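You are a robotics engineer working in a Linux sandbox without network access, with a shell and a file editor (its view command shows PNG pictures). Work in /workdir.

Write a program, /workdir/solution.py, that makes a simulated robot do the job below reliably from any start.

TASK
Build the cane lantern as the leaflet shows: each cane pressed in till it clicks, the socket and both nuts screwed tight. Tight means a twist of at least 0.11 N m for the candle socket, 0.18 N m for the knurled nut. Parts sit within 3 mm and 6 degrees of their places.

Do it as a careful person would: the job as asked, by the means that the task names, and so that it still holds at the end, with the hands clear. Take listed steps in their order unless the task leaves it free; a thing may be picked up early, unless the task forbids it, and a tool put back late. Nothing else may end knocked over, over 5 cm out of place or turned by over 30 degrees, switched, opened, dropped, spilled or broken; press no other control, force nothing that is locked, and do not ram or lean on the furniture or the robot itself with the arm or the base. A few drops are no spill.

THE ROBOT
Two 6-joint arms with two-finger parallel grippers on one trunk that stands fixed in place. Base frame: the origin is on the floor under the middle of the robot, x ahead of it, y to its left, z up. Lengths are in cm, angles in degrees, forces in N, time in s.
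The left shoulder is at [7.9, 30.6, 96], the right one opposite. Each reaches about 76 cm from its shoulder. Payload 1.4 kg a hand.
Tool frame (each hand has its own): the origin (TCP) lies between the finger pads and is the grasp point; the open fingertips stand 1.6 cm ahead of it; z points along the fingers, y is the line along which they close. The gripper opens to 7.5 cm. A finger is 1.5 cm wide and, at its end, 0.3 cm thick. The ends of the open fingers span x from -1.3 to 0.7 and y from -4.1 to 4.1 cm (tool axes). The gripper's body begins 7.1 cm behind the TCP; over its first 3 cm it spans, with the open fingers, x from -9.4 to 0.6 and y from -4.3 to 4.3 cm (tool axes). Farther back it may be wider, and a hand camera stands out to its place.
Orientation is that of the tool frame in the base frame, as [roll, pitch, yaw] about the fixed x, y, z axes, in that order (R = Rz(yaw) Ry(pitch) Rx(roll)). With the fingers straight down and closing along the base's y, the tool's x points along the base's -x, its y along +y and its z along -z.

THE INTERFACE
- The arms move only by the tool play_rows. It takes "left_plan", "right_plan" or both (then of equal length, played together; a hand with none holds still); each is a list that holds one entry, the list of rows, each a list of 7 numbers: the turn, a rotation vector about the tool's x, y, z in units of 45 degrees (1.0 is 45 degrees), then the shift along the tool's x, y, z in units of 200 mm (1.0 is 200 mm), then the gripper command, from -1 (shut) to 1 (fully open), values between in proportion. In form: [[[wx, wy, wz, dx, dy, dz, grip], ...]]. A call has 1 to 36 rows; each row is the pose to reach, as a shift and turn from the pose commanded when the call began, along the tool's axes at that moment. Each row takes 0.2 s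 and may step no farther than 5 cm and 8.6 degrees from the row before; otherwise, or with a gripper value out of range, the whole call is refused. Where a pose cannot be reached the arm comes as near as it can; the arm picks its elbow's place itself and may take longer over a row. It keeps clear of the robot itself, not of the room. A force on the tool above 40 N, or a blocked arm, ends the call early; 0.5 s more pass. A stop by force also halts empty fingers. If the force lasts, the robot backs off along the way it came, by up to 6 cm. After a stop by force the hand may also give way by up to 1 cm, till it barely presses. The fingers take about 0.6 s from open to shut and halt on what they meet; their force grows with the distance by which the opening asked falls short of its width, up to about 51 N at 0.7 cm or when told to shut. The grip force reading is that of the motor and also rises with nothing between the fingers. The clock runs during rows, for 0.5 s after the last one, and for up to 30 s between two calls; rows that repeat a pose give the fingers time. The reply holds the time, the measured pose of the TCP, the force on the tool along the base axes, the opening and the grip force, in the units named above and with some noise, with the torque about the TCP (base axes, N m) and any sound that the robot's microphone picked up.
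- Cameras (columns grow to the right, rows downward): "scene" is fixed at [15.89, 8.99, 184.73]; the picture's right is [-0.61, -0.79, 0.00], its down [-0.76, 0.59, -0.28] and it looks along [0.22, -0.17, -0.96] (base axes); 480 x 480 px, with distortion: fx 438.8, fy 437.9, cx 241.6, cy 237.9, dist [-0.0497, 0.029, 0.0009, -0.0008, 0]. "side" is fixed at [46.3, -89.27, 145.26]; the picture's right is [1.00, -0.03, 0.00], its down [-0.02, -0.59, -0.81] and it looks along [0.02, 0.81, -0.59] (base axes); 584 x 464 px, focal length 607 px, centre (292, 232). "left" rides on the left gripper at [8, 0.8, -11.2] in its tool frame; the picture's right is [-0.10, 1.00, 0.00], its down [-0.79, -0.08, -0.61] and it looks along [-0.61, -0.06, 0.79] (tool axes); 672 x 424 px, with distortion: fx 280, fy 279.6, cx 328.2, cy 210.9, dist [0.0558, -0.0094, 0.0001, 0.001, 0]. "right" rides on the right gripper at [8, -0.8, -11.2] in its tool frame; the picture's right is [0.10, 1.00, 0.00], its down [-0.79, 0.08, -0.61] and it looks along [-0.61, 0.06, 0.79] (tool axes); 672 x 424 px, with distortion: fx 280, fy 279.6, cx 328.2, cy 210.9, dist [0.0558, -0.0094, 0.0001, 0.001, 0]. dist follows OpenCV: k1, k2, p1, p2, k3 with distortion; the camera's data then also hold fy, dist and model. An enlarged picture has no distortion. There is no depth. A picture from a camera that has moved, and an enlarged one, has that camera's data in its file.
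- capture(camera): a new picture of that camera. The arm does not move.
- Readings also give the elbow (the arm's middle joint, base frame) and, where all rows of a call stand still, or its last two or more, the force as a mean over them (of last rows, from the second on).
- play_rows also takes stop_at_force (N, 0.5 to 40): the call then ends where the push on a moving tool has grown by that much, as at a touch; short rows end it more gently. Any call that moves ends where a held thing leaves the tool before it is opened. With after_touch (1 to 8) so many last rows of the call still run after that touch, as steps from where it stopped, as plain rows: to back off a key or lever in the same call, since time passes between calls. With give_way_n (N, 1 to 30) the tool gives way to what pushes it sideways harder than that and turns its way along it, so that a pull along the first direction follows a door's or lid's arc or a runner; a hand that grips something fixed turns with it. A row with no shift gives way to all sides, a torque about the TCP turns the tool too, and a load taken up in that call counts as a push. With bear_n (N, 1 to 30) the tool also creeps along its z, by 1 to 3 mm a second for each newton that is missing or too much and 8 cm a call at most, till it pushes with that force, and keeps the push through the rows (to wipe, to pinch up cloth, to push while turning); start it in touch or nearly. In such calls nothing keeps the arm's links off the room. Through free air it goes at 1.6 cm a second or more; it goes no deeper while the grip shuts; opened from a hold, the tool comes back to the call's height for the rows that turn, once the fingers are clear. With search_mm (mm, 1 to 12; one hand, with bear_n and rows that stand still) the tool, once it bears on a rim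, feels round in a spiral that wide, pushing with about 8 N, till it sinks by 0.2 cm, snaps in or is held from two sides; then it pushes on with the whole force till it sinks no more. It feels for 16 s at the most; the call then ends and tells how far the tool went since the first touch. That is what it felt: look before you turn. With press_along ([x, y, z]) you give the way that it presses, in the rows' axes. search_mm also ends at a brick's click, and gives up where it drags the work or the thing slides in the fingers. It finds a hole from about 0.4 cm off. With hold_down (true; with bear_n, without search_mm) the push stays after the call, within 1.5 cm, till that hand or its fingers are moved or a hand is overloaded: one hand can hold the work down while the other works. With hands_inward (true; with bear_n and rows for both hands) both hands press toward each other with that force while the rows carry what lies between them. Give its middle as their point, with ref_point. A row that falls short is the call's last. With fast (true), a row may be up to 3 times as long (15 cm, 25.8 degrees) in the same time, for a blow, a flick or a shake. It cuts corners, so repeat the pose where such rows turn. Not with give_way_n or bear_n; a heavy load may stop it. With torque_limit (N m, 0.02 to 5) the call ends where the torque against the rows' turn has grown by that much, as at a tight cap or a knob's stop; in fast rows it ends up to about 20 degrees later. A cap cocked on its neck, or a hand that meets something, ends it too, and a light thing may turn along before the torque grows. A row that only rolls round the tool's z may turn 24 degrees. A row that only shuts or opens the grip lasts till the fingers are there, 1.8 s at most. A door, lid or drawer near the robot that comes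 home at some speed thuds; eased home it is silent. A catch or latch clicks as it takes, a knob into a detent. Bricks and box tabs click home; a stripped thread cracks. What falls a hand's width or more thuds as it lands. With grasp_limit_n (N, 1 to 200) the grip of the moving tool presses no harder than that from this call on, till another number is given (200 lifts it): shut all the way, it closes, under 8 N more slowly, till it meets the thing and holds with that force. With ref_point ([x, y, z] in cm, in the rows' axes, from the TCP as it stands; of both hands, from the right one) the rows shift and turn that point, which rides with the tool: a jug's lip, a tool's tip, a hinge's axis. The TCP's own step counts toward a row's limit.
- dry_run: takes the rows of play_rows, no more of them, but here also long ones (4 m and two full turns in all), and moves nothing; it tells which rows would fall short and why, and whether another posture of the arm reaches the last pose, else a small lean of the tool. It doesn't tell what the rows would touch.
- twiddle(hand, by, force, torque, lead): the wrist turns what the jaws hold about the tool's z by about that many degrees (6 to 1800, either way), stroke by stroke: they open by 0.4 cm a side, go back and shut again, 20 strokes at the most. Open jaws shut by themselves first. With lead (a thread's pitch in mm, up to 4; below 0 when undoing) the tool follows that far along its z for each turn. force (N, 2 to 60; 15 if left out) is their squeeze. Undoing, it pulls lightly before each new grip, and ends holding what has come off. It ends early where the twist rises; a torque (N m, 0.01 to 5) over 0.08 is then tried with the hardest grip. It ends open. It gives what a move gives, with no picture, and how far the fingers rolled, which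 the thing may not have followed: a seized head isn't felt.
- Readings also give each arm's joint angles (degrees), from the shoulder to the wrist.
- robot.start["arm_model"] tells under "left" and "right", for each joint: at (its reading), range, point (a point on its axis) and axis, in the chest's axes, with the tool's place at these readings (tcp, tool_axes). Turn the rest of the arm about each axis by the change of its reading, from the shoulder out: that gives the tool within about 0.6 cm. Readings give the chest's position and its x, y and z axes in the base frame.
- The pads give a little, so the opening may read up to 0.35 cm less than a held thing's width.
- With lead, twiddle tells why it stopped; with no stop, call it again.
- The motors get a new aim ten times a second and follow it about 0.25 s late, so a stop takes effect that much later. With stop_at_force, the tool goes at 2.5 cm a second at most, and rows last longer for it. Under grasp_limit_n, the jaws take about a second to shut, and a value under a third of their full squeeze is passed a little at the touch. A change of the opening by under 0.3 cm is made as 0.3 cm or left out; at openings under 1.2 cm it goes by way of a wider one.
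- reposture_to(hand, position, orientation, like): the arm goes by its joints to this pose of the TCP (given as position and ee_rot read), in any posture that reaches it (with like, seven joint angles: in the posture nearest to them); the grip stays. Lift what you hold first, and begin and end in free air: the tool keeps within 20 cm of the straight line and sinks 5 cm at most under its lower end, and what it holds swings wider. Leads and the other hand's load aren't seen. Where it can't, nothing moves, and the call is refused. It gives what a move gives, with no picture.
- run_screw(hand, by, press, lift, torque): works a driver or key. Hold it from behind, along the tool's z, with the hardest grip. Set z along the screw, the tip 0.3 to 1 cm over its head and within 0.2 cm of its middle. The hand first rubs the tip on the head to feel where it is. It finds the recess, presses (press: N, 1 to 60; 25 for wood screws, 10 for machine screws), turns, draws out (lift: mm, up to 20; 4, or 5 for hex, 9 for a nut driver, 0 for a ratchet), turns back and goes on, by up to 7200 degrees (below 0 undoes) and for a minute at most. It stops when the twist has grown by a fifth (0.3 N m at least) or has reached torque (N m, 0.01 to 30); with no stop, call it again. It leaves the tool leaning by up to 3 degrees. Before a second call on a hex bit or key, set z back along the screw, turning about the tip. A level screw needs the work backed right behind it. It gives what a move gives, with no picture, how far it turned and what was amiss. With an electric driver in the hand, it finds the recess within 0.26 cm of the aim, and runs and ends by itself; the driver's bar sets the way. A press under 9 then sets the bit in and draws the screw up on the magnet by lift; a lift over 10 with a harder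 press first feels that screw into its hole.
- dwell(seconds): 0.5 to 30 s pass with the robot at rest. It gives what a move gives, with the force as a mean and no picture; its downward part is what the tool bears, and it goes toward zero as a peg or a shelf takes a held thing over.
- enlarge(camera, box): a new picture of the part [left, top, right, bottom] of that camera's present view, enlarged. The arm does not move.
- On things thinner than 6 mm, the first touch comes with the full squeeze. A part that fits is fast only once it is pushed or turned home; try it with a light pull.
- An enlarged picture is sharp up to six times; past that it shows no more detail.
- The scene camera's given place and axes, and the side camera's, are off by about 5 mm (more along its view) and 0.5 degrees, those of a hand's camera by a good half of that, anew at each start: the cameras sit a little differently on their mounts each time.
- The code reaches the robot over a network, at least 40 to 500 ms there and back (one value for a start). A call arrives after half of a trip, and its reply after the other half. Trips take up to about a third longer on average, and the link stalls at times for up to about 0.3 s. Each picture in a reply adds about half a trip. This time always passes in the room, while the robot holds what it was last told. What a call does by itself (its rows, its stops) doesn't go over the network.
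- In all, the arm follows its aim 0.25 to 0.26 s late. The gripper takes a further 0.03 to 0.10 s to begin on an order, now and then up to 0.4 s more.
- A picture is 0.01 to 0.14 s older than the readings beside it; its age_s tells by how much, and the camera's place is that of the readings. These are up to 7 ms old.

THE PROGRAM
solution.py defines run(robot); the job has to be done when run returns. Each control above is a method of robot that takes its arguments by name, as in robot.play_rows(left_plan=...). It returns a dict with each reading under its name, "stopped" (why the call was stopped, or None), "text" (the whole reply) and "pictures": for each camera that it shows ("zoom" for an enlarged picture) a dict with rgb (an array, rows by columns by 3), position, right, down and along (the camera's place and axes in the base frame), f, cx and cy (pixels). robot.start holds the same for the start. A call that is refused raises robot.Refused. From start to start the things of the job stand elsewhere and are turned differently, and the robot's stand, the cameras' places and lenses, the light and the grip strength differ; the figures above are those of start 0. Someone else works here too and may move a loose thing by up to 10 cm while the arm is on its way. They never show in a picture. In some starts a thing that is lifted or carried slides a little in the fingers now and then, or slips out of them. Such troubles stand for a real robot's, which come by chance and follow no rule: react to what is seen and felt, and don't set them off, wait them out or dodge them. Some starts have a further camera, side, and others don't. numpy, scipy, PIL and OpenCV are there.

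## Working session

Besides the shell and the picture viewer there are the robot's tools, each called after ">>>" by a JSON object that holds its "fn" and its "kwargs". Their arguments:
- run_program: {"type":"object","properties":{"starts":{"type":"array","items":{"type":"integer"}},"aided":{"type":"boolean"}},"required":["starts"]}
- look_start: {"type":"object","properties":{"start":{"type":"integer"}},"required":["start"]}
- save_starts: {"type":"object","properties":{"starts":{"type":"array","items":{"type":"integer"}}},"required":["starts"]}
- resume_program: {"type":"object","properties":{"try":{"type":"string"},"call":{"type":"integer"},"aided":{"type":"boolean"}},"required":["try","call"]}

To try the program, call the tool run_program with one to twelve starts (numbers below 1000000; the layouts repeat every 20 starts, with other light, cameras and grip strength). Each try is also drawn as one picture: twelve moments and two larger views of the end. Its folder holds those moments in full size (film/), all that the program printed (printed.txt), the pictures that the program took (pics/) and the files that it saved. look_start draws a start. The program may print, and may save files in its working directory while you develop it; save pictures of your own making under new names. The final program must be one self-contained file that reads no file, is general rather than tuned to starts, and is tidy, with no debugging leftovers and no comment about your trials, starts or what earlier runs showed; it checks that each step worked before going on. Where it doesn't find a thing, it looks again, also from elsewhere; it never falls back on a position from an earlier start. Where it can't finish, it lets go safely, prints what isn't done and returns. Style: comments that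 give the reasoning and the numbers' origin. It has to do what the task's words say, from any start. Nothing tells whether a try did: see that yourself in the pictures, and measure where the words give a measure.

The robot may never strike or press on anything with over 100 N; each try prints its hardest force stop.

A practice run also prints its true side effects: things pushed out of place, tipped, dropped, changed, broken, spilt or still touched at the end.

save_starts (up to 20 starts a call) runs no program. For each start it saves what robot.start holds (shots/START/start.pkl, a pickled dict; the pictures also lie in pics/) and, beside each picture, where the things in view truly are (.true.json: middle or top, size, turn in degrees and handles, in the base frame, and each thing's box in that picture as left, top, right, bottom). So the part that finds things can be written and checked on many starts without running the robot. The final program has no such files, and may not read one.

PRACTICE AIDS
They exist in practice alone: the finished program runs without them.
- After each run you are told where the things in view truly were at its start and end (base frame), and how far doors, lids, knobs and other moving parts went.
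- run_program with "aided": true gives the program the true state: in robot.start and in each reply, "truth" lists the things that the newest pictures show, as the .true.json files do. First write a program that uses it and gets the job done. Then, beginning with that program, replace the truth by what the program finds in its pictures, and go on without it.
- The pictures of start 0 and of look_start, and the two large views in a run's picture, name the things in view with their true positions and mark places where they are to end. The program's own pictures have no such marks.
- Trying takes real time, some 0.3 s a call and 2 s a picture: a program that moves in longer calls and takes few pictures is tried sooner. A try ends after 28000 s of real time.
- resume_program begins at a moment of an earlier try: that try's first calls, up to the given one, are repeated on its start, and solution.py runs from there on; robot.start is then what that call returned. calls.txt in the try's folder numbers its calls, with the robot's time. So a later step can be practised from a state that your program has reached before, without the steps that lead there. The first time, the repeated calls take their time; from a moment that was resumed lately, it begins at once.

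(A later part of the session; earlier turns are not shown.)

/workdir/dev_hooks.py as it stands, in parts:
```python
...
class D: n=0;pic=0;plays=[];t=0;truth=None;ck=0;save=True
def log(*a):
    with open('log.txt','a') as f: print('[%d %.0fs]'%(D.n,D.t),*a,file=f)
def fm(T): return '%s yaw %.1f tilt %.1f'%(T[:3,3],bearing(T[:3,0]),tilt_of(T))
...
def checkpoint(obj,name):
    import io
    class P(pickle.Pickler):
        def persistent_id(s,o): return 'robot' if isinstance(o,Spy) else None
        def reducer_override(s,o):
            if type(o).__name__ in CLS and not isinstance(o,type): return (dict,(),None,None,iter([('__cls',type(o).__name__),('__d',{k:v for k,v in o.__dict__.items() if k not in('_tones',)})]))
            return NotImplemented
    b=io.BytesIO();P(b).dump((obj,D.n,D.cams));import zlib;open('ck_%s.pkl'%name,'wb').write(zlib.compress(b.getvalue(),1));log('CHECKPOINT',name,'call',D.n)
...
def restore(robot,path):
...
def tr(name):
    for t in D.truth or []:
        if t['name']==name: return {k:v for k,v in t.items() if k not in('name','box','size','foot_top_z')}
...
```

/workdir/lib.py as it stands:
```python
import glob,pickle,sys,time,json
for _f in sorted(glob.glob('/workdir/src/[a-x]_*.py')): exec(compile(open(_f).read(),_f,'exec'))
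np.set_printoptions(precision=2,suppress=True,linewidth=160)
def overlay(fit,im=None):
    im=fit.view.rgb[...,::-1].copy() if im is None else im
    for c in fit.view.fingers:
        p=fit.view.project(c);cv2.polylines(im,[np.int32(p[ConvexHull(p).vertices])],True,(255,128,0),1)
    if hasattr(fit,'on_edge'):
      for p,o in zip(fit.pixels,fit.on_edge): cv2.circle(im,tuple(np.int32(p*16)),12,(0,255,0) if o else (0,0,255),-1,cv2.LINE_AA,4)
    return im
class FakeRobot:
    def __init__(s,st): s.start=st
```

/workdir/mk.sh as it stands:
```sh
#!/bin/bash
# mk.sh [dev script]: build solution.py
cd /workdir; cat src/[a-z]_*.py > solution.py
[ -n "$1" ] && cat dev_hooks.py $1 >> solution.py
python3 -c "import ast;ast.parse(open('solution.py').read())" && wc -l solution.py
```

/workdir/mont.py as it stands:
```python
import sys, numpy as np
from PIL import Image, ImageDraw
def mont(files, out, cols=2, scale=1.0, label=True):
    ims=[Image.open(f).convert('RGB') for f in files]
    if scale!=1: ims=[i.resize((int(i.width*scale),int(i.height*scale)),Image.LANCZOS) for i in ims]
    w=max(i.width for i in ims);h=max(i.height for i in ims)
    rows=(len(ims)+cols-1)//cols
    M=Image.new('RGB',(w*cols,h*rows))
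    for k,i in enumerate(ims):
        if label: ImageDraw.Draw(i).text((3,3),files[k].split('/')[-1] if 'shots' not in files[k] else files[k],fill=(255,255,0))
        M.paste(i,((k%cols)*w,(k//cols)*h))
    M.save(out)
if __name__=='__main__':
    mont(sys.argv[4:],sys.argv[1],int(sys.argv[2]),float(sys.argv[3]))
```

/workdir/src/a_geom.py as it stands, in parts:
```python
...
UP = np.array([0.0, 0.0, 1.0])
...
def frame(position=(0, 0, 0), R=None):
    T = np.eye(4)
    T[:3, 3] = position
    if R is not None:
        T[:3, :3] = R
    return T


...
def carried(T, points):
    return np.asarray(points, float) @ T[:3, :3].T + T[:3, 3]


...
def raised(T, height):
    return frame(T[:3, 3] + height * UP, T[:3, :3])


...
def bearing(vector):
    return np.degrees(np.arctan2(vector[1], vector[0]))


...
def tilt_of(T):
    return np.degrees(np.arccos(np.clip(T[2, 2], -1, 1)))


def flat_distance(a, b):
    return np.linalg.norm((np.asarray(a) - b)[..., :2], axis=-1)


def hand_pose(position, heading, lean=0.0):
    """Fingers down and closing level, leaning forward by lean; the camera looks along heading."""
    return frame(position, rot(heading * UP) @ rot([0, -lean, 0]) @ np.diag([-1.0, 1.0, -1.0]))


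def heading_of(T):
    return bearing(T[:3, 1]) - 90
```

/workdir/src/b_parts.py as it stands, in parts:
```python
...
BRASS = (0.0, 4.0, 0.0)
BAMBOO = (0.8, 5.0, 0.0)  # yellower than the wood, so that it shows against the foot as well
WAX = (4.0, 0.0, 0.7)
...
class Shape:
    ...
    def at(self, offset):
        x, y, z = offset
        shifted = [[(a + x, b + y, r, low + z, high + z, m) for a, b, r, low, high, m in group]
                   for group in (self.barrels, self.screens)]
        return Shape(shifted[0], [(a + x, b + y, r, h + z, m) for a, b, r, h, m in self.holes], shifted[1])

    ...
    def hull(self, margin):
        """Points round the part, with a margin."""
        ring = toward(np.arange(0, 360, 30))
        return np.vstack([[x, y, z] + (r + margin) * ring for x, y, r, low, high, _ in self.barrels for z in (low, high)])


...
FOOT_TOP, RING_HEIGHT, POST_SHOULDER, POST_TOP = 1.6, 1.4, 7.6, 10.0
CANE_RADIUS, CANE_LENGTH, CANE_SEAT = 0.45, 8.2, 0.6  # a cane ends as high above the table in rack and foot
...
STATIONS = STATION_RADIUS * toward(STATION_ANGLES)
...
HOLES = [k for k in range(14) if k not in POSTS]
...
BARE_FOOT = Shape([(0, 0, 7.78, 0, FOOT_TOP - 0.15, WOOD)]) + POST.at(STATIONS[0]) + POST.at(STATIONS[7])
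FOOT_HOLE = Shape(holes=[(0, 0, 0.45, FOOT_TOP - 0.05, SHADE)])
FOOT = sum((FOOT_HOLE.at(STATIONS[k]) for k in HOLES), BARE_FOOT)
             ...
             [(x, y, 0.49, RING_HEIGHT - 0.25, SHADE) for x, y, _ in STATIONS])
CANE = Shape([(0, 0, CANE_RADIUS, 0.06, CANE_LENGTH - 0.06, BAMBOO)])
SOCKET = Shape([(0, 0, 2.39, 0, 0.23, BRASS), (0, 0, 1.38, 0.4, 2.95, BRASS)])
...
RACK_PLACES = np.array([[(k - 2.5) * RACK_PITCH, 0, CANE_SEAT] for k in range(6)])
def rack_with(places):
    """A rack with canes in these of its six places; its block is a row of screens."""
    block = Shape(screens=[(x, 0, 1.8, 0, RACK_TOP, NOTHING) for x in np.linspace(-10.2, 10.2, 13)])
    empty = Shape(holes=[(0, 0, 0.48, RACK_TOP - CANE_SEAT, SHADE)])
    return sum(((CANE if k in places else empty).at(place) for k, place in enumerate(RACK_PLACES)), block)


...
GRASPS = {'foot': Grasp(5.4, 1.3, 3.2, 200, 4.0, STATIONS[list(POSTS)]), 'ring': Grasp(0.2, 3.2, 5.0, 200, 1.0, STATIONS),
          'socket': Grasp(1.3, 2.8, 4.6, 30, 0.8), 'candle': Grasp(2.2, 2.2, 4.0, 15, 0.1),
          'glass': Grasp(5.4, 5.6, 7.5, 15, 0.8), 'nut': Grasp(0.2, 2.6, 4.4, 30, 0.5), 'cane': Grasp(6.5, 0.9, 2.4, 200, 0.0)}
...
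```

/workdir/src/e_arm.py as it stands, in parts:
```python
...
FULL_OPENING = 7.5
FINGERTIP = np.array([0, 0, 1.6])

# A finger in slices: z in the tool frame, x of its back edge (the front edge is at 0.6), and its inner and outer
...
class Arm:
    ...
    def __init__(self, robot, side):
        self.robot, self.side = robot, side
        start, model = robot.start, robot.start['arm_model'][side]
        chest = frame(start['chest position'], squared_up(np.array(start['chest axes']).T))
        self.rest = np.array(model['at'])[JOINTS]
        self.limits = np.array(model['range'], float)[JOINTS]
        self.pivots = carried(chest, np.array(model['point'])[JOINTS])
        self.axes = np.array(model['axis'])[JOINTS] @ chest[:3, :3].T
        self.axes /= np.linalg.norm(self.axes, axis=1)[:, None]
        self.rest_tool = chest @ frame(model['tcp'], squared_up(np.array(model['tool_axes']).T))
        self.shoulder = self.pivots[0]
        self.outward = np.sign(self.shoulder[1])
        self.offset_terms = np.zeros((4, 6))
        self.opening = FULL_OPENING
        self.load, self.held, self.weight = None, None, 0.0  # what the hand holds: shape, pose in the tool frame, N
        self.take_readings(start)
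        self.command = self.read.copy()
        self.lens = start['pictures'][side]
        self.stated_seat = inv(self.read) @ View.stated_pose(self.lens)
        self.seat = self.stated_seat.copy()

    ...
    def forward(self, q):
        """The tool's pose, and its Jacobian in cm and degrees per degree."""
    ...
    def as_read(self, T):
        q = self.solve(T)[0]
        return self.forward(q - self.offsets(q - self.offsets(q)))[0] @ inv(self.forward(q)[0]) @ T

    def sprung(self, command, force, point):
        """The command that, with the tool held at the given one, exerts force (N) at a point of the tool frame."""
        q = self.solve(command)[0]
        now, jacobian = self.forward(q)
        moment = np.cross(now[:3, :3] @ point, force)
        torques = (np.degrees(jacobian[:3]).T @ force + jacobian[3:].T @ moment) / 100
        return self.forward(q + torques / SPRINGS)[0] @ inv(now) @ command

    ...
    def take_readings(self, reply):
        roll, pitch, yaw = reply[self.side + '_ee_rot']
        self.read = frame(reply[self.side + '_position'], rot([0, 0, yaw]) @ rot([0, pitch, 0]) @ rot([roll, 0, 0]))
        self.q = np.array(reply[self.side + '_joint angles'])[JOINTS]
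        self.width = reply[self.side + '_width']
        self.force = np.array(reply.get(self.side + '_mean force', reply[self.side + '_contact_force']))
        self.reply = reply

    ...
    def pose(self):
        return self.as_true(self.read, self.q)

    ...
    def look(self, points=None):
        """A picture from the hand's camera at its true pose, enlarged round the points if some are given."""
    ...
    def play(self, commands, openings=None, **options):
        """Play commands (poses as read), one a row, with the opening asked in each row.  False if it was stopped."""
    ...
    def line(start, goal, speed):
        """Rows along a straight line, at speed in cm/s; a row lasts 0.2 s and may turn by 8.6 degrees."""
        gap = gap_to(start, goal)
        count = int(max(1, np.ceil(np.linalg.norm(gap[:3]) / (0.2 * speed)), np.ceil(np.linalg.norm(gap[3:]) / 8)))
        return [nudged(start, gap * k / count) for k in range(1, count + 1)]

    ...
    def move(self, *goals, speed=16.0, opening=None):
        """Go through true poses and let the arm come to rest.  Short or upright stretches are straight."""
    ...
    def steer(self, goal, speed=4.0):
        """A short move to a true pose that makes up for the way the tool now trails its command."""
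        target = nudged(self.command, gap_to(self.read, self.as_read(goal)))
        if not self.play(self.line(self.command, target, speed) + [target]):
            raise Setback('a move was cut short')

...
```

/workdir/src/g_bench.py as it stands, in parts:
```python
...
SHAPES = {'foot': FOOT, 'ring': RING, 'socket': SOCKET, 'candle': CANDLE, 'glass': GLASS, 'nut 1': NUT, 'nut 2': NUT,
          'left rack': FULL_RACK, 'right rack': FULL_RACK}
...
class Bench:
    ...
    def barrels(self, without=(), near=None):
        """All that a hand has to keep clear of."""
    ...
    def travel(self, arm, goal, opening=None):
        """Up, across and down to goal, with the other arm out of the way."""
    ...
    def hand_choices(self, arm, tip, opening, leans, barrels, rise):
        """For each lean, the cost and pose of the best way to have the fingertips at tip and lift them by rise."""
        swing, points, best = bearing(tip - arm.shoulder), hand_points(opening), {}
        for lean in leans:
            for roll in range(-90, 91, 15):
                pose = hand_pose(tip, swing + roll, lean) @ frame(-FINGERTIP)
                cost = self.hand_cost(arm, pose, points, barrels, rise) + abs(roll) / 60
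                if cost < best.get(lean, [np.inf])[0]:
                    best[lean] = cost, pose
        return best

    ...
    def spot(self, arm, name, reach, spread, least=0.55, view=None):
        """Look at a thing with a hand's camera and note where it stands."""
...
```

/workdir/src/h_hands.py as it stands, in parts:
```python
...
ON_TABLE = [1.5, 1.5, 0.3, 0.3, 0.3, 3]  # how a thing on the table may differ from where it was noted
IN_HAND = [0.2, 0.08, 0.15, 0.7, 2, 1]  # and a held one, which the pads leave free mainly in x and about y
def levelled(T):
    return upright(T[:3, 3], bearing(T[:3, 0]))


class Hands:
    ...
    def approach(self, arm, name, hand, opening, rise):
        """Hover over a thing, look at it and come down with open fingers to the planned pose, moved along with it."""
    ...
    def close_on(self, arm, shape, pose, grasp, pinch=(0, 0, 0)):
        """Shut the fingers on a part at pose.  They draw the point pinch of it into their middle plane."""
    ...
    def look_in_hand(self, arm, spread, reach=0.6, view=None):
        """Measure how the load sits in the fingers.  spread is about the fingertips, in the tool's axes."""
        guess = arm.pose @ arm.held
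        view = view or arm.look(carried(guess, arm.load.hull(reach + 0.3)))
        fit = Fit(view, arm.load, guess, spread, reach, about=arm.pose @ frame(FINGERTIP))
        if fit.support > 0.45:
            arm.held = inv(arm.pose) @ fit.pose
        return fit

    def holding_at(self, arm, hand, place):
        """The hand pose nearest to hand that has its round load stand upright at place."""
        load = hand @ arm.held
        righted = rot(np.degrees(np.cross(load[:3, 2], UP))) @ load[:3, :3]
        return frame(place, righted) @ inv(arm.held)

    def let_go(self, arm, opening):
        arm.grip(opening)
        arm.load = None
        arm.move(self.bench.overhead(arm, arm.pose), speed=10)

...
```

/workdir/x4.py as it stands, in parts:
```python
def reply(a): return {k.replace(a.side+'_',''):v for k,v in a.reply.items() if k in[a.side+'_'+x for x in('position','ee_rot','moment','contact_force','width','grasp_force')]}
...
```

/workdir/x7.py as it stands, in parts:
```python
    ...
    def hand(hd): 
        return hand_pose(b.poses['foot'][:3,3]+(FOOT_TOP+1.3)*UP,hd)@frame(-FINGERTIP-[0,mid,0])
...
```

View /workdir/tmp/m.png

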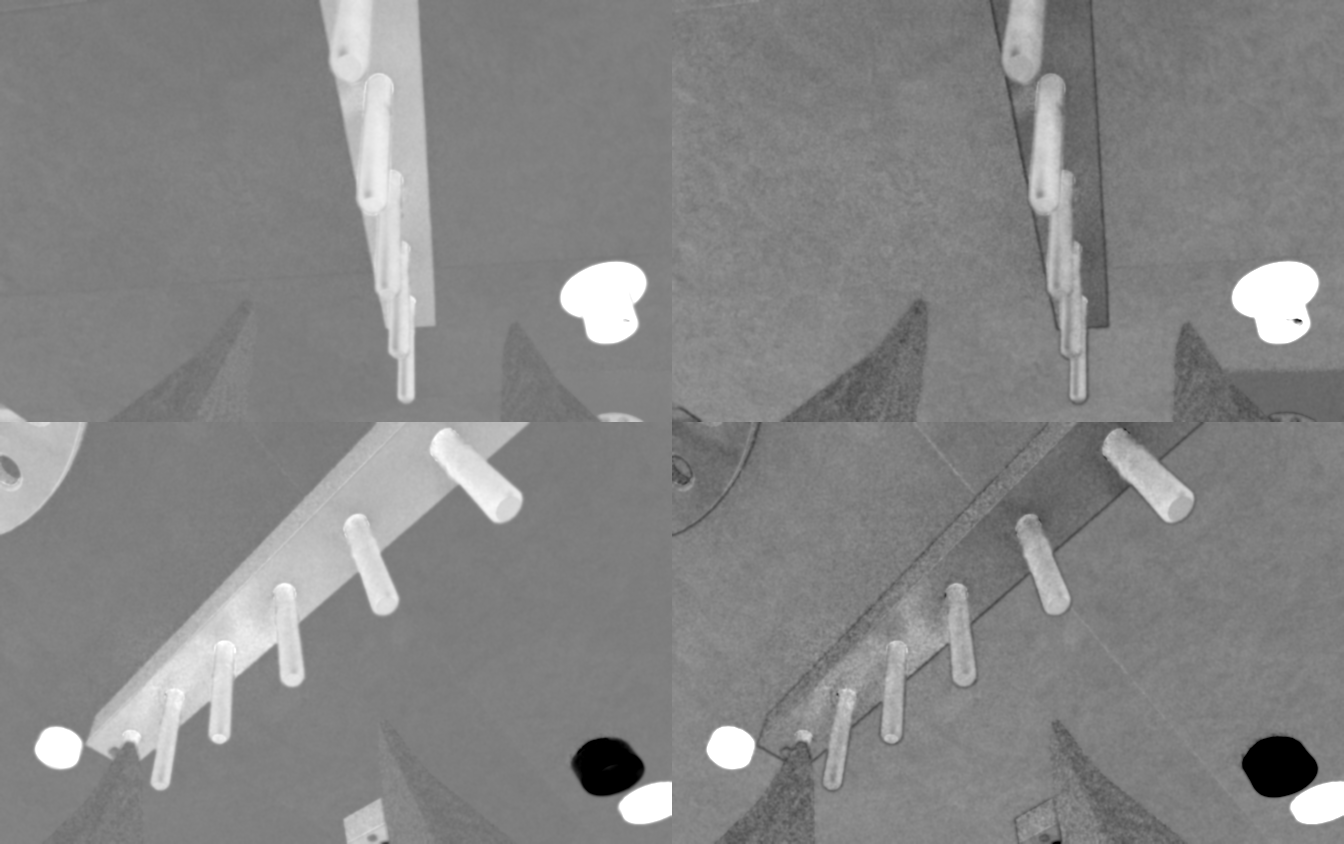

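```bash
cd /workdir; python3 - <<'EOF'
def sub(f,a,b):
    s=open(f).read();assert a in s,(f,a);open(f,'w').write(s.replace(a,b))
sub('src/b_parts.py','BAMBOO = (0.8, 5.0, 0.0)','BAMBOO = (0.5, 10.0, 0.0)')
sub('src/b_parts.py','CANE_RADIUS, 0.06, CANE_LENGTH - 0.06','CANE_RADIUS, 0.12, CANE_LENGTH - 0.12')
sub('src/e_arm.py',"FINGERTIP = np.array([0, 0, 1.6])\n","""PINCH = np.array([0, 0, 1.0])  # parts are taken with their axis through this point, 0.6 behind the fingertips


def pinching(point, heading, lean):
    \"\"\"The hand pose that has an upright axis between the pads and the fingers' lowest corner level with point.\"\"\"
    above = 0.6 * (np.cos(np.radians(lean)) + abs(np.sin(np.radians(lean))))
    return hand_pose(point + above * UP, heading, lean) @ frame(-PINCH)

""")
sub('src/e_arm.py',"        self.opening = FULL_OPENING\n","        self.opening = FULL_OPENING\n        self.middle = 0.0  # the y at which the fingers really meet, learned from looking at what they hold\n")
sub('src/g_bench.py',"pose = hand_pose(tip, swing + roll, lean) @ frame(-FINGERTIP)","pose = pinching(tip, swing + roll, lean)")
s=open('src/h_hands.py').read().replace('FINGERTIP','PINCH');open('src/h_hands.py','w').write(s)
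EOF
cat > x9.py <<'EOF'
def tcane(p):
    c=[t for t in D.truth if t['name']=='lantern cane'];t=min(c,key=lambda t:flat_distance(t['centre'],p));return t['centre'],t['tilt']
@dev_run
def run(robot):
    h=restore(robot,'/workdir/runs/012_start0/ck_moved.pkl');b=h.bench;a=h.arms[0];b.shapes=dict(SHAPES);a.middle=0;g=GRASPS['cane']
    left=list(range(6));b.shapes['foot']=FOOT;done=[]
    for n,(j,k,lean) in enumerate(((0,9,10),(1,10,10),(2,11,20),(3,12,20))):
        R=b.poses['right rack'];p=carried(R,RACK_PLACES[j]);hand=pinching(p+g.tip*UP,bearing(p-a.shoulder)+20,lean)
        h.approach(a,'right rack',hand@frame([0,-a.middle,0]),g.opening,3.5);R=b.poses['right rack']
        h.close_on(a,CANE,R@frame(RACK_PLACES[j]),g);a.held[1,3]+=a.middle;left.remove(j);b.shapes['right rack']=rack_with(left)
        log('w',a.width,'held',a.held[:3,3]);a.move(raised(a.pose,3.5),speed=4)
        f=h.look_in_hand(a,IN_HAND);a.middle=carried(a.held,g.tip*UP)[1];log('held',a.held[:3,3],'cane',fm(f.pose),tcane(f.pose[:3,3]),a.middle)
        hole=lambda:carried(b.poses['foot'],STATIONS[k]+FOOT_TOP*UP)
        put=b.hand_choices(a,hole()+g.tip*UP,g.opening,[lean],b.barrels(near=hole()),3)[lean][1];log('put heading',heading_of(put))
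        b.travel(a,h.holding_at(a,put,hole()+2*UP))
        for z in(.9,.4):
            a.steer(h.holding_at(a,put,hole()+z*UP))
            v=a.look(np.vstack([carried(b.poses['foot'],BARE_FOOT.hull(.3)),carried(a.pose@a.held,CANE.hull(.3))]))
            f=h.look_in_hand(a,IN_HAND,.3,v);b.poses['cane']=f.pose;b.shapes['cane']=CANE
            b.poses['foot']=levelled(b.spot(a,'foot',1.,ON_TABLE,view=v).pose);del b.poses['cane']
            log('z',z,'off',(a.pose@a.held)[:3,3]-hole(),fm(f.pose),tcane(f.pose[:3,3]),tr('lantern foot'))
        if n==0: checkpoint(h,'over')
        goal=h.holding_at(a,put,hole())
        rel=lambda:(a.pose@a.held)[:3,3]-hole()
        for z in(0,-.4,-.8):
            a.steer(raised(goal,z));log('z',z,rel(),a.lag,a.force)
        if n%2==0:
            for F in(6,12,20,28):
                a.take_readings(robot.play_rows(right_plan=[[[0,0,0,0,0,0,-1]]*8],bear_n=F,press_along=(-UP@a.read[:3,:3]).tolist(),**({'search_mm':4} if F==6 and rel()[2]>-.3 else {})));a.command=a.read.copy()
                log('bear',F,rel(),tilt_of(a.pose@a.held),a.force,a.reply['text'].split('1.0]]')[-1][:300])
                if 'click' in a.reply['text']:break
        else:
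            base=a.as_read(raised(goal,-.9))
            for F in(4,8,12,16,20,25,30):
                t=a.sprung(base,-F*UP,a.held[:3,3]);a.play(a.line(a.command,t,3)+[t]*3)
                log('ff',F,rel(),tilt_of(a.pose@a.held),a.force,a.reply['text'].split('1.0]]')[-1][:300])
                if 'click' in a.reply['text']:break
        t=a.read.copy();a.play(a.line(a.command,t,5)+[t]*2);log('eased',rel(),a.force)
        h.let_go(a,g.opening);done.append(k)
        b.shapes['foot']=sum(((CANE.at([0,0,.6])if i in done else FOOT_HOLE).at(STATIONS[i]) for i in HOLES),BARE_FOOT)
        b.poses['foot']=levelled(b.spot(a,'foot',1.,ON_TABLE).pose);log('end',tcane(hole()),tr('lantern foot'),fm(b.poses['foot']))
EOF
./mk.sh x9.py
```

```text
1281 solution.py
```

>>> {"fn": "resume_program", "kwargs": {"try": "012_start0", "call": 86, "aided": true}}

```text
start 0: the program ran to its end; ended at 208 s after 29 calls; force stops 0; side effects: none; picture: runs/019_start0/film.png
truly, at the start (base frame, cm): lantern foot middle [51.2, -14.7, 79.0], turned 93.0 degrees; short candle middle [34.9, -6.6, 75.9], turned 107.0 degrees; lantern glass middle [35.3, -20.3, 77.8], turned 59.0 degrees; lantern ring middle [50.6, 6.3, 74.7], turned -74.0 degrees; candle socket middle [61.5, -27.8, 75.5], turned -55.0 degrees; lantern cane middle [39.5, 23.0, 78.7], turned -90.0 degrees; lantern cane middle [43.3, 23.0, 78.7], turned -90.0 degrees; lantern cane middle [47.1, 23.0, 78.7], turned -90.0 degrees; lantern cane middle [50.9, 23.0, 78.7], turned -90.0 degrees; lantern cane middle [54.7, 23.0, 78.7], turned -90.0 degrees; lantern cane middle [58.5, 23.0, 78.7], turned -90.0 degrees; lantern cane middle [39.5, -39.0, 78.7], turned -90.0 degrees; lantern cane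 middle [43.3, -39.0, 78.7], turned -90.0 degrees; lantern cane middle [47.1, -39.0, 78.7], turned -90.0 degrees; lantern cane middle [50.9, -39.0, 78.7], turned -90.0 degrees; lantern cane middle [54.7, -39.0, 78.7], turned -90.0 degrees
truly, at the end (base frame, cm): lantern foot middle [47.6, -22.1, 79.0], turned 53.0 degrees; short candle middle [34.5, -6.4, 75.9], turned 107.0 degrees; lantern glass middle [35.3, -20.3, 77.8], turned 59.0 degrees; lantern ring middle [50.6, 6.3, 74.7], turned -74.0 degrees; candle socket middle [61.5, -27.8, 75.5], turned -55.0 degrees; lantern cane middle [39.5, 23.0, 78.7], turned -90.0 degrees; lantern cane middle [43.3, 23.0, 78.7], turned -90.0 degrees; lantern cane middle [47.1, 23.0, 78.7], turned -90.0 degrees; lantern cane middle [50.9, 23.0, 78.7], turned -90.0 degrees; lantern cane middle [54.7, 23.0, 78.7], turned -90.0 degrees; lantern cane middle [58.5, 23.0, 78.7], turned -90.0 degrees; lantern cane middle [49.1, -28.1, 78.8], turned -101.0 degrees; lantern cane middle [43.0, -39.2, 78.7], turned -103.0 degrees; lantern cane middle [47.0, -39.0, 78.7], turned -98.0 degrees; lantern cane middle [50.9, -39.0, 78.7], turned -90.0 degrees; lantern cane middle [54.7, -39.0, 78.7], turned -90.0 degrees
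ine 1230, in run
    try: body(spy)
         ~~~~^^^^^
  File "solution.py", line 1249, in run
    h.approach(a,'right rack',hand@frame([0,-a.middle,0]),g.opening,3.5);R=b.poses['right rack']
    ~~~~~~~~~~^^^^^^^^^^^^^^^^^^^^^^^^^^^^^^^^^^^^^^^^^^^^^^^^^^^^^^^^^^
  File "solution.py", line 1078, in approach
    bench.poses[name] = levelled(bench.spot(arm, name, 2.0, ON_TABLE).pose)
                                 ~~~~~~~~~~^^^^^^^^^^^^^^^^^^^^^^^^^^
  File "solution.py", line 991, in spot
    raise Lost('the %s is not where it was' % name)
<run_path>.Lost: the right rack is not where it was
```

```bash
cd /workdir/runs/019_start0; cut -c1-330 log.txt | head -40; cd /workdir; python3 mont.py tmp/m.png 3 0.66 runs/019_start0/f0*.jpg
```

```text
[89 168s]    fit f0089_1.jpg r9.9 sup 0.91 n 171 step [-0.39 -0.54 -0.24 -0.08  0.02 -1.01]
[93 174s] w 0.75 held [ 1.07 -0.02  8.  ]
[95 176s]    fit f0095_2.jpg r0.5 sup 0.67 n 61 step [-0.09 -0.09  0.04  0.5   0.01 -0.13]
[95 176s] held [ 0.94 -0.13  8.01] cane [ 39.89 -39.69  77.52] yaw -0.0 tilt 0.7 ([39.4, -39.1, 81.8], 1) -0.0571766574084555
[95 176s] put heading 21.158287003395202
[99 184s]    fit f0099_3.jpg r0.5 sup 0.80 n 61 step [-0.02 -0.03  0.09 -0.16  0.01  0.07]
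[99 184s]    fit f0099_4.jpg r7.8 sup 0.94 n 376 step [-0.08  0.04 -0.05 -0.05  0.1  -0.16]
[99 184s] z 0.9 off [-0.01 -0.02  0.71] [ 49.32 -13.33  76.32] yaw 16.0 tilt 0.1 ([48.4, -12.9, 80.8], 1) {'centre': [43.1, -9.7, 79.0], 'yaw': 99.0, 'tilt': 0}
[101 185s]    fit f0101_5.jpg r0.5 sup 0.85 n 61 step [-0.05 -0.01  0.07 -0.07  0.2   0.03]
[101 185s]    fit f0101_6.jpg r7.8 sup 0.94 n 378 step [ 0.02  0.01 -0.   -0.04  0.1   0.01]
[101 185s] z 0.4 off [0.05 0.01 0.47] [ 49.37 -13.29  76.07] yaw 15.9 tilt 0.3 ([48.4, -12.8, 80.6], 1) {'centre': [43.1, -9.7, 79.0], 'yaw': 99.0, 'tilt': 0}
[101 185s] CHECKPOINT over call 101
[102 187s] z 0 [0.15 0.11 0.13] 0.44420926416756856 [-0.2 -1.5  1.4]
[103 188s] z -0.4 [ 0.07  0.08 -0.81] 0.026774972426323984 [ 0.4 -0.3 -0.7]
[104 189s] z -0.8 [ 0.08  0.05 -0.8 ] 0.019333930813246525 [ 1.5  0.9 -0.2]
[105 191s] bear 6 [ 0.16  0.08 -1.36] 0.4845385947699721 [0.92 0.43 3.84] 
[106 194s] bear 12 [ 0.31  0.15 -1.43] 0.883616523450233 [ 2.75  1.12 11.49] 
[107 196s]    play_rows {'heard': 'snap'}
[107 196s] bear 20 [ 0.64  0.26 -1.65] 1.9721140554752266 [ 0.32  0.39 16.11] 
heard: snap
[108 198s] bear 28 [ 0.98  0.37 -1.81] 2.6605120231848582 [-2.21 -0.92 23.52] 
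[109 199s] eased [ 1.    0.41 -1.8 ] [-3.85 -1.47 24.07]
[112 203s]    fit f0112_7.jpg r7.8 sup 0.91 n 471 step [ 0.07 -0.07  0.04 -0.04  0.08  0.39]
[112 203s] end ([48.6, -12.7, 78.7], 0) {'centre': [43.2, -9.7, 79.0], 'yaw': 100.0, 'tilt': 0} [ 44.01 -10.1   74.04] yaw 98.8 tilt 0.0
[113 207s]    play_rows {'heard': 'pop'}
[115 208s]    fit f0115_8.jpg r9.9 sup 0.35 n 127 step [ 0.16 -0.14 -0.23  0.11  0.    0.02]
[115 208s] Traceback (most recent call last):
  File "solution.py", line 1230, in run
    try: body(spy)
         ~~~~^^^^^
  File "solution.py", line 1249, in run
    h.approach(a,'right rack',hand@frame([0,-a.middle,0]),g.opening,3.5);R=b.poses['right rack']
    ~~~~~~~~~~^^^^^^^^^^^^^^^^^^^^^^^^^^^^^^^^^^^^^^^^^^^^^^^^^^^^^^^^^^
  File "solution.py", line 1078, in approach
    bench.poses[name] = levelled(bench.spot(arm, name, 2.0, ON_TABLE).pose)
                                 ~~~~~~~~~~^^^^^^^^^^^^^^^^^^^^^^^^^^
  File "solution.py", line 991, in spot
    raise Lost('the %s is not where it was' % name)
<run_path>.Lost: the right rack is not where it was
```

View /workdir/tmp/m.png

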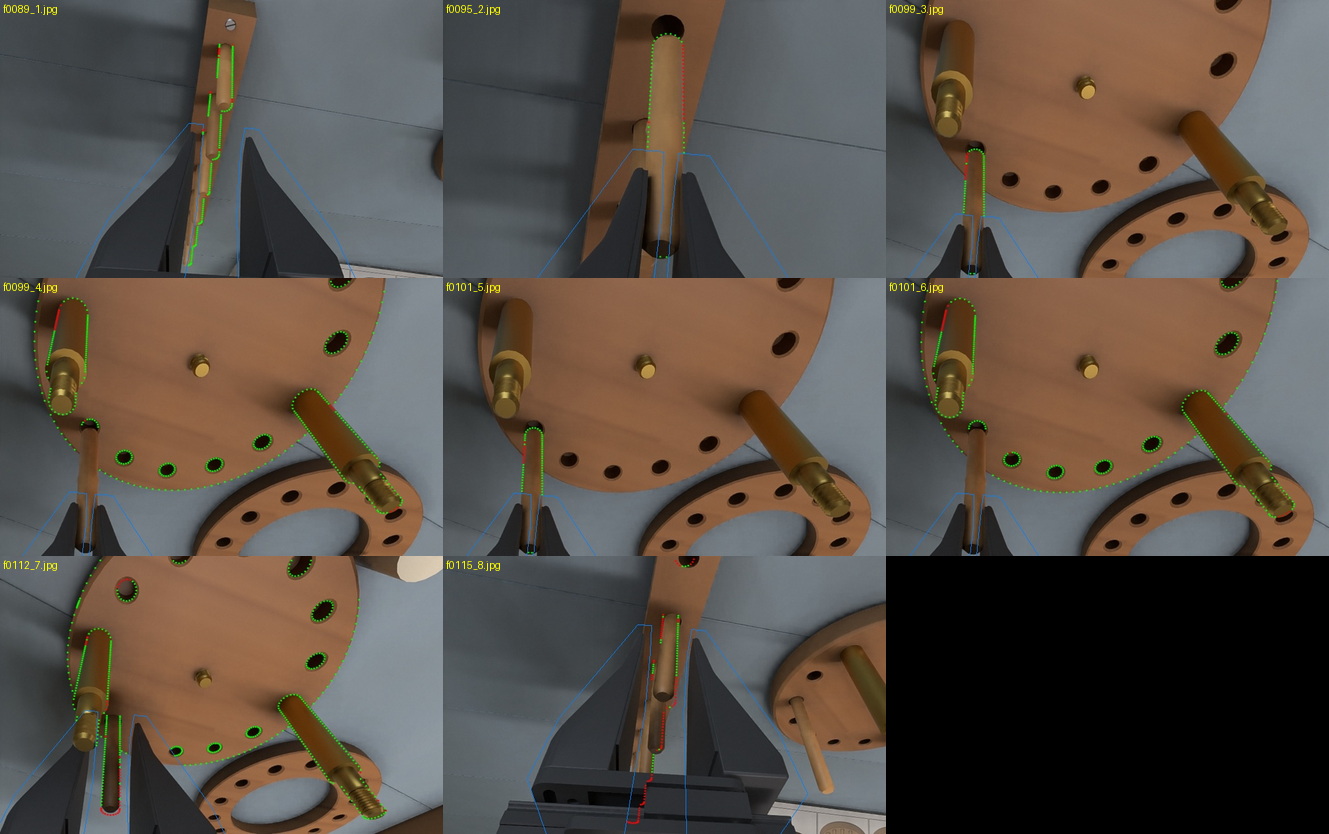

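```bash
cd /workdir
sed -i 's/if n%2==0:/if 0:/; s/if .click. in a.reply\[.text.\]:break/if "snap" in a.reply["text"]:break/; s/for F in(4,8,12,16,20,25,30)/for F in(4,8,12,15,18,21,25,30)/; s/((0,9,10),(1,10,10),(2,11,20),(3,12,20))/((0,9,0),(1,10,10),(2,11,20),(3,12,30),(4,8,20),(5,13,38))/' x9.py
sed -i "s/t=a.read.copy();a.play(a.line(a.command,t,5)+\[t\]\*2)/t=base;a.play(a.line(a.command,t,5)+[t]*2)/; s/base=a.as_read(raised(goal,-.9))/base=a.as_read(raised(goal,-1.2))/" x9.py; ./mk.sh x9.py
```

```text
1281 solution.py
```

>>> {"fn": "resume_program", "kwargs": {"try": "012_start0", "call": 86, "aided": true}}

```text
start 0: the program ran to its end; ended at 414 s after 157 calls; force stops 0; side effects: none; picture: runs/020_start0/film.png
truly, at the start (base frame, cm): lantern foot middle [51.2, -14.7, 79.0], turned 93.0 degrees; short candle middle [34.9, -6.6, 75.9], turned 107.0 degrees; lantern glass middle [35.3, -20.3, 77.8], turned 59.0 degrees; lantern ring middle [50.6, 6.3, 74.7], turned -74.0 degrees; candle socket middle [61.5, -27.8, 75.5], turned -55.0 degrees; lantern cane middle [39.5, 23.0, 78.7], turned -90.0 degrees; lantern cane middle [43.3, 23.0, 78.7], turned -90.0 degrees; lantern cane middle [47.1, 23.0, 78.7], turned -90.0 degrees; lantern cane middle [50.9, 23.0, 78.7], turned -90.0 degrees; lantern cane middle [54.7, 23.0, 78.7], turned -90.0 degrees; lantern cane middle [58.5, 23.0, 78.7], turned -90.0 degrees; lantern cane middle [39.5, -39.0, 78.7], turned -90.0 degrees; lantern cane middle [43.3, -39.0, 78.7], turned -90.0 degrees; lantern cane middle [47.1, -39.0, 78.7], turned -90.0 degrees; lantern cane middle [50.9, -39.0, 78.7], turned -90.0 degrees; lantern cane middle [54.7, -39.0, 78.7], turned -90.0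 degrees
truly, at the end (base frame, cm): lantern foot middle [43.0, -9.8, 79.0], turned 99.0 degrees; short candle middle [34.5, -6.4, 75.9], turned 107.0 degrees; lantern glass middle [35.3, -20.3, 77.8], turned 59.0 degrees; lantern ring middle [50.6, 6.3, 74.7], turned -74.0 degrees; candle socket middle [61.5, -27.8, 75.5], turned -55.0 degrees; lantern cane middle [39.5, 23.0, 78.7], turned -90.0 degrees; lantern cane middle [43.3, 23.0, 78.7], turned -90.0 degrees; lantern cane middle [47.1, 23.0, 78.7], turned -90.0 degrees; lantern cane middle [50.9, 23.0, 78.7], turned -90.0 degrees; lantern cane middle [54.7, 23.0, 78.7], turned -90.0 degrees; lantern cane middle [58.5, 23.0, 78.7], turned -90.0 degrees; lantern cane middle [48.4, -12.9, 78.7], turned -154.0 degrees; lantern cane middle [49.2, -10.3, 78.7], turned -50.0 degrees; lantern cane middle [48.8, -7.5, 78.7], turned -30.0 degrees; lantern cane middle [47.2, -5.3, 78.7], turned -146.0 degrees; lantern cane middle [46.5, -14.9, 78.7], turned -67.0 degrees
```

```bash
cd /workdir/runs/020_start0; grep -v "fit f.*r7.8\|CHECK\|^heard" log.txt | cut -c1-150 | sed 's/{.centre.*//' | awk '{ $1="";$2=""; print }' | sed -E 's/([0-9]\.[0-9]{2})[0-9]+/\1/g' | head -130
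```

```text
  fit f0089_1.jpg r9.9 sup 0.81 n 204 step [-0.41 -0.56 -0.23 -0.21 -0.02 -0.68]
  w 0.75 held [-0.07 -0.02 8.08]
  fit f0095_2.jpg r0.5 sup 0.70 n 57 step [-0.08 -0.14 0.04 0.28 0.01 0.02]
  held [-0.14 -0.14 8.09] cane [ 39.91 -39.72 77.61] yaw 0.2 tilt 0.3 ([39.5, -39.1, 81.9], 1) -0.10
  put heading -53.84
  fit f0098_3.jpg r0.5 sup 0.93 n 58 step [ 0. -0.02 0.06 0.26 0.27 0.01]
  z 0.9 off [0.21 0.11 1.11] [ 49.46 -13.13 76.69] yaw -58.9 tilt 0.2 ([48.7, -12.6, 81.2], 1)
  fit f0100_5.jpg r0.5 sup 0.86 n 58 step [-0.02 0. 0.02 0. -0.15 -0. ]
  z 0.4 off [-0.12 -0.04 0.28] [ 49.17 -13.29 75.85] yaw -58.9 tilt 0.4 ([48.4, -12.7, 80.4], 0)
  z 0 [0.03 0. 0.16] 0.39 [0.8 0.3 1.2]
  z -0.4 [ 0.05 -0.05 -0.26] 0.52 [1.2 0.6 1.8]
  z -0.8 [ 0.04 -0.05 -0.29] 1.03 [-0.5 -1. 2.2]
  play_rows {'heard': 'snap'}
  ff 4 [-0.18 -0.18 -1.41] 0.73 [3.63 1.13 4.37]
  eased [-0.19 -0.1 -1.35] [ 2.51 0.61 -1.07]
  end ([48.5, -12.8, 78.7], 0)
  fit f0111_8.jpg r9.9 sup 0.87 n 158 step [ 0.06 -0.02 -0.07 -0.12 -0.04 -1.1 ]
  w 0.75 held [ 1.43 -0.11 7.99]
  fit f0117_9.jpg r0.5 sup 0.58 n 65 step [-0.09 -0.02 0.02 0.56 0.14 -0.22]
  held [ 1.3 -0.18 7.99] cane [ 43.61 -39.73 77.46] yaw 0.3 tilt 0.9 ([43.1, -39.1, 81.8], 1) -0.11
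  put heading 53.67
  fit f0121_10.jpg r0.5 sup 0.68 n 65 step [-0.04 0.03 0.06 -0.19 -0.04 0.07]
  z 0.9 off [-0.23 -0.2 0.73] [ 49.88 -10.82 76.33] yaw 48.2 tilt 0.2 ([49.0, -10.5, 80.8], 0)
  fit f0123_12.jpg r0.5 sup 0.68 n 65 step [-0.03 -0.02 0.06 -0.22 0.08 0.08]
  z 0.4 off [-0.04 -0.09 0.46] [ 50.05 -10.68 76.07] yaw 48.2 tilt 0.4 ([49.2, -10.4, 80.6], 0)
  z 0 [ 0.17 0.25 -0. ] 0.21 [6.9 2.5 2.6]
  z -0.4 [ 0.1 0.29 -0.48] 0.13 [2.3 0.5 1. ]
  z -0.8 [ 0.23 0.11 -0.45] 0.48 [7.8 5.6 1.8]
  ff 4 [ 0.07 0.18 -1.35] 0.08 [-3.81 -1.98 2.44]
  ff 8 [ 0.01 0.23 -1.41] 0.15 [ 0.66 -0.07 7.66]
  ff 12 [ 0. 0.18 -1.48] 0.24 [ 1.73 0.86 11.75]
  play_rows {'heard': 'snap'}
  ff 15 [-0.05 0.16 -1.64] 0.53 [-0.99 -0.32 13.17]
  eased [ 0.16 0.11 -1.4 ] [-0.63 -0.63 -1.26]
  end ([49.3, -10.1, 78.7], 0)
  fit f0137_15.jpg r9.9 sup 0.90 n 134 step [ 0.03 0.08 -0.1 -0.05 -0. -1.16]
  w 0.75 held [ 2.48 -0.15 7.65]
  fit f0143_16.jpg r0.5 sup 0.80 n 66 step [-0.08 -0.07 0.1 -0. -0.78 0.01]
  held [ 2.24 -0.11 7.76] cane [ 47.67 -39.65 77.27] yaw 0.1 tilt 0.4 ([47.0, -39.0, 81.8], 1) -0.08
  put heading 71.75
  fit f0147_17.jpg r0.5 sup 0.74 n 66 step [-0.05 0.03 0.02 0.26 0.63 -0.21]
  z 0.9 off [-0.28 -0.32 0.65] [49.44 -8.3 76.22] yaw 65.6 tilt 1.1 ([48.5, -7.9, 80.8], 1)
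  fit f0149_19.jpg r0.5 sup 0.86 n 66 step [-0. 0. 0.07 -0.29 -0.03 0.21]
  z 0.4 off [0.21 0.28 0.43] [49.95 -7.7 76.01] yaw 65.5 tilt 0.5 ([49.0, -7.5, 80.6], 1)
  z 0 [-0.03 0.35 0.09] 0.22 [3.1 1.1 0.6]
  z -0.4 [ 0.06 0.29 -0.33] 0.29 [2.6 1.6 1.5]
  z -0.8 [ 0.15 0.39 -0.55] 0.53 [-0.2 0.5 0.1]
  ff 4 [ 0.08 0.39 -1.34] 0.61 [3.94 1.91 3.79]
  ff 8 [ 0.02 0.4 -1.4 ] 0.52 [1.01 1.01 7.68]
  ff 12 [-0.07 0.3 -1.52] 0.48 [-1.91 0.03 9.83]
  ff 15 [-0.13 0.3 -1.57] 0.55 [ 0.41 0.79 13.41]
  play_rows {'heard': 'snap'}
  ff 18 [-0.22 0.32 -1.69] 0.68 [-0.02 0.63 17.69]
  eased [ 0.11 0.4 -1.38] [-0.35 0.3 -2.72]
  end ([48.8, -7.5, 78.7], 0)
  fit f0164_22.jpg r9.9 sup 0.94 n 114 step [ 0.12 0.15 -0.11 0.04 -0.02 -1.04]
  w 0.75 held [ 3.53 -0.09 7.29]
  fit f0170_23.jpg r0.5 sup 0.84 n 68 step [-0.02 -0.05 0.09 0.12 0.01 -0.12]
  held [ 3.38 -0.11 7.35] cane [ 51.46 -39.64 77.13] yaw 0.1 tilt 0.5 ([50.8, -39.0, 81.7], 1) -0.10
  put heading -45.02
  fit f0174_24.jpg r0.5 sup 0.72 n 69 step [-0. -0.01 0.03 0.6 0.22 -0.69]
  z 0.9 off [0.14 0.32 0.61] [48.37 -5.54 76.34] yaw -52.3 tilt 0.6 ([47.2, -4.6, 80.8], 1)
  fit f0176_26.jpg r0.5 sup 0.54 n 68 step [-0.11 -0.02 -0.13 -0.14 1.46 0.19]
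  z 0.4 off [-0.39 -0.15 -0.12] [47.88 -6.02 75.65] yaw -52.7 tilt 1.7 ([46.8, -5.2, 79.9], 0)
  z 0 [-0.08 -0.12 0.07] -0.31 [1.1 1.8 0.2]
  z -0.4 [ 0.05 -0.07 0.15] 0.22 [-1.9 -1.8 -0.5]
  z -0.8 [ 0. -0.11 -0.42] 0.60 [-4.2 -3.6 1.5]
  ff 4 [-0.15 -0.09 -1.25] 0.64 [0.14 0.28 5. ]
  ff 8 [-0.26 0.02 -1.29] 0.64 [2.54 2. 8.52]
  ff 12 [-0.28 0.01 -1.4 ] 0.84 [-2.54 -2.51 10.76]
  play_rows {'heard': 'snap'}
  ff 15 [-0.34 0. -1.54] 0.80 [-0.5 -0.65 13.84]
  eased [-0.11 -0.04 -1.28] [ 0.57 0.29 -0.91]
  end ([47.2, -5.2, 78.7], 0)
  fit f0190_29.jpg r9.9 sup 0.94 n 125 step [-0.14 -0.09 -0.07 -0.02 0. -0.6 ]
  w 0.75 held [ 2.57 -0.11 7.88]
  fit f0196_30.jpg r0.5 sup 0.64 n 70 step [ 0.04 -0.02 0.11 0.22 -0.83 -0.16]
  held [ 2.43 -0.14 7.98] cane [ 55.23 -39.77 76.92] yaw 0.1 tilt 0.3 ([54.7, -39.0, 81.6], 1) -0.10
  put heading 34.34
  fit f0200_31.jpg r0.5 sup 0.59 n 68 step [-0.13 0.02 -0.08 -0.66 1.37 0.48]
  z 0.9 off [-0.15 -0.11 0.96] [ 47.19 -15.53 76.54] yaw 25.3 tilt 1.5 ([46.4, -15.2, 81.1], 1)
  fit f0202_33.jpg r0.5 sup 0.56 n 68 step [-0.05 -0.01 -0.02 -0.1 0.29 0.08]
  z 0.4 off [-0.28 -0.29 -0.15] [ 47.09 -15.6 75.44] yaw 24.9 tilt 1.1 ([46.2, -15.4, 80.0], 1)
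  z 0 [0. 0.21 0.11] -0.18 [ 2. 0.6 -0.8]
  z -0.4 [ 0.19 0.13 -0.24] -0.03 [ 2.2 0.1 -0.3]
  z -0.8 [ 0.26 0.13 -0.39] 0.37 [1.4 0.1 1.4]
  ff 4 [ 0.1 0.23 -1.29] 0.31 [0.69 0.61 4.9 ]
  ff 8 [ 0.03 0.23 -1.33] 0.31 [2.29 0.75 7.98]
  ff 12 [-0.05 0.24 -1.41] 0.35 [ 0.26 -0.05 11.32]
  play_rows {'heard': 'snap'}
  ff 15 [-0.14 0.23 -1.53] 0.54 [-0.97 -0.34 13.05]
  eased [ 0.18 0.21 -1.31] [ 0.61 0.34 -1.68]
  end ([46.5, -14.9, 78.7], 0)
  fit f0216_36.jpg r9.9 sup 1.00 n 78 step [ 0.36 0.02 -0.18 -0.13 -0. 0.02]
  w 0.75 held [ 4.12 -0.09 6.69]
  fit f0222_37.jpg r0.5 sup 0.97 n 68 step [ 0.04 -0.01 0.11 0.07 -0.15 -0.1 ]
  held [ 4.02 -0.08 6.77] cane [ 59.32 -39.63 76.7 ] yaw 0.0 tilt 0.4 ([46.5, -14.9, 78.7], 0) -0.09
  put heading 2.88
  fit f0226_38.jpg r0.5 sup 0.50 n 68 step [ 0. 0.03 0.02 0.09 -0.12 -0.17]
  z 0.9 off [-0.22 0.01 0.7 ] [45.66 -4.27 76.24] yaw -6.4 tilt 0.4 ([47.2, -5.3, 78.7], 0)
  fit f0228_40.jpg r0.5 sup 0.34 n 67 step [-0.14 0.15 -0.14 -0.3 0.74 0.31]
  z 0.4 off [-0.16 0.08 0.31] [45.72 -4.12 76.06] yaw -6.8 tilt 0.9 ([47.2, -5.3, 78.7], 0)
  z 0 [0.23 0.12 0.18] 0.35 [-0.6 0.1 0.5]
  z -0.4 [ 0.06 0.06 -0.26] 0.49 [1.2 0.6 0.6]
  z -0.8 [ 0.02 0.11 -0.3 ] 0.98 [-1.5 -0.8 2.8]
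  ff 4 [-0. 0.08 -0.37] 0.15 [-2.98 -2.34 7.6 ]
  ff 8 [-0.08 0.12 -0.45] 0.24 [-3.47 -2.95 10.57]
  ff 12 [-0.18 0.13 -0.53] 0.44 [-1.55 -0.94 15.74]
  ff 15 [-0.22 0.1 -0.6 ] 0.53 [-0.88 -0.42 19.29]
  ff 18 [-0.37 0.01 -0.68] 0.94 [-2.16 -1.81 20.64]
  ff 21 [-0.67 -0.15 -1.04] 1.50 [-1.73 -0.99 23.42]
  ff 25 [-0.96 -0.1 -1.42] 2.08 [ 0.19 -0.46 25.82]
  ff 30 [-1.05 -0.13 -1.54] 2.19 [-0.96 -1.98 30.16]
  eased [ 0.37 0.25 -0.3 ] [-1.24 -0.82 1.61]
  end ([47.2, -5.3, 78.7], 0)
```

```bash
cd /workdir; cat > t20.py <<'EOF'
from lib import *
import matplotlib;matplotlib.use('Agg');import matplotlib.pyplot as plt
fig,ax=plt.subplots(2,3,figsize=(14,8));ax=ax.ravel()
for run,c in(('012_start0','b'),('020_start0','r'),('016_start0','g')):
    P=[p for p in pickle.load(open(f'runs/{run}/plays.pkl','rb')) if p[0]=='right']
    for p0,p in zip(P,P[1:]):
        lag=p[4]-p[3][-1];mv=p[4]-p0[4]
        if abs(lag).max()>1.6: continue
        for j in range(6): ax[j].plot(np.arcsinh(mv[j]*5),lag[j],c+'.',ms=4)
for j in range(6): ax[j].grid();ax[j].set_title('J%d lag vs asinh(5*move)'%(j+1))
plt.tight_layout();plt.savefig('tmp/m.png',dpi=85)
EOF
python3 t20.py
```

```text
Traceback (most recent call last):
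  File "/workdir/t20.py", line 2, in <module>
    import matplotlib;matplotlib.use('Agg');import matplotlib.pyplot as plt
    ^^^^^^^^^^^^^^^^^
ModuleNotFoundError: No module named 'matplotlib'
```

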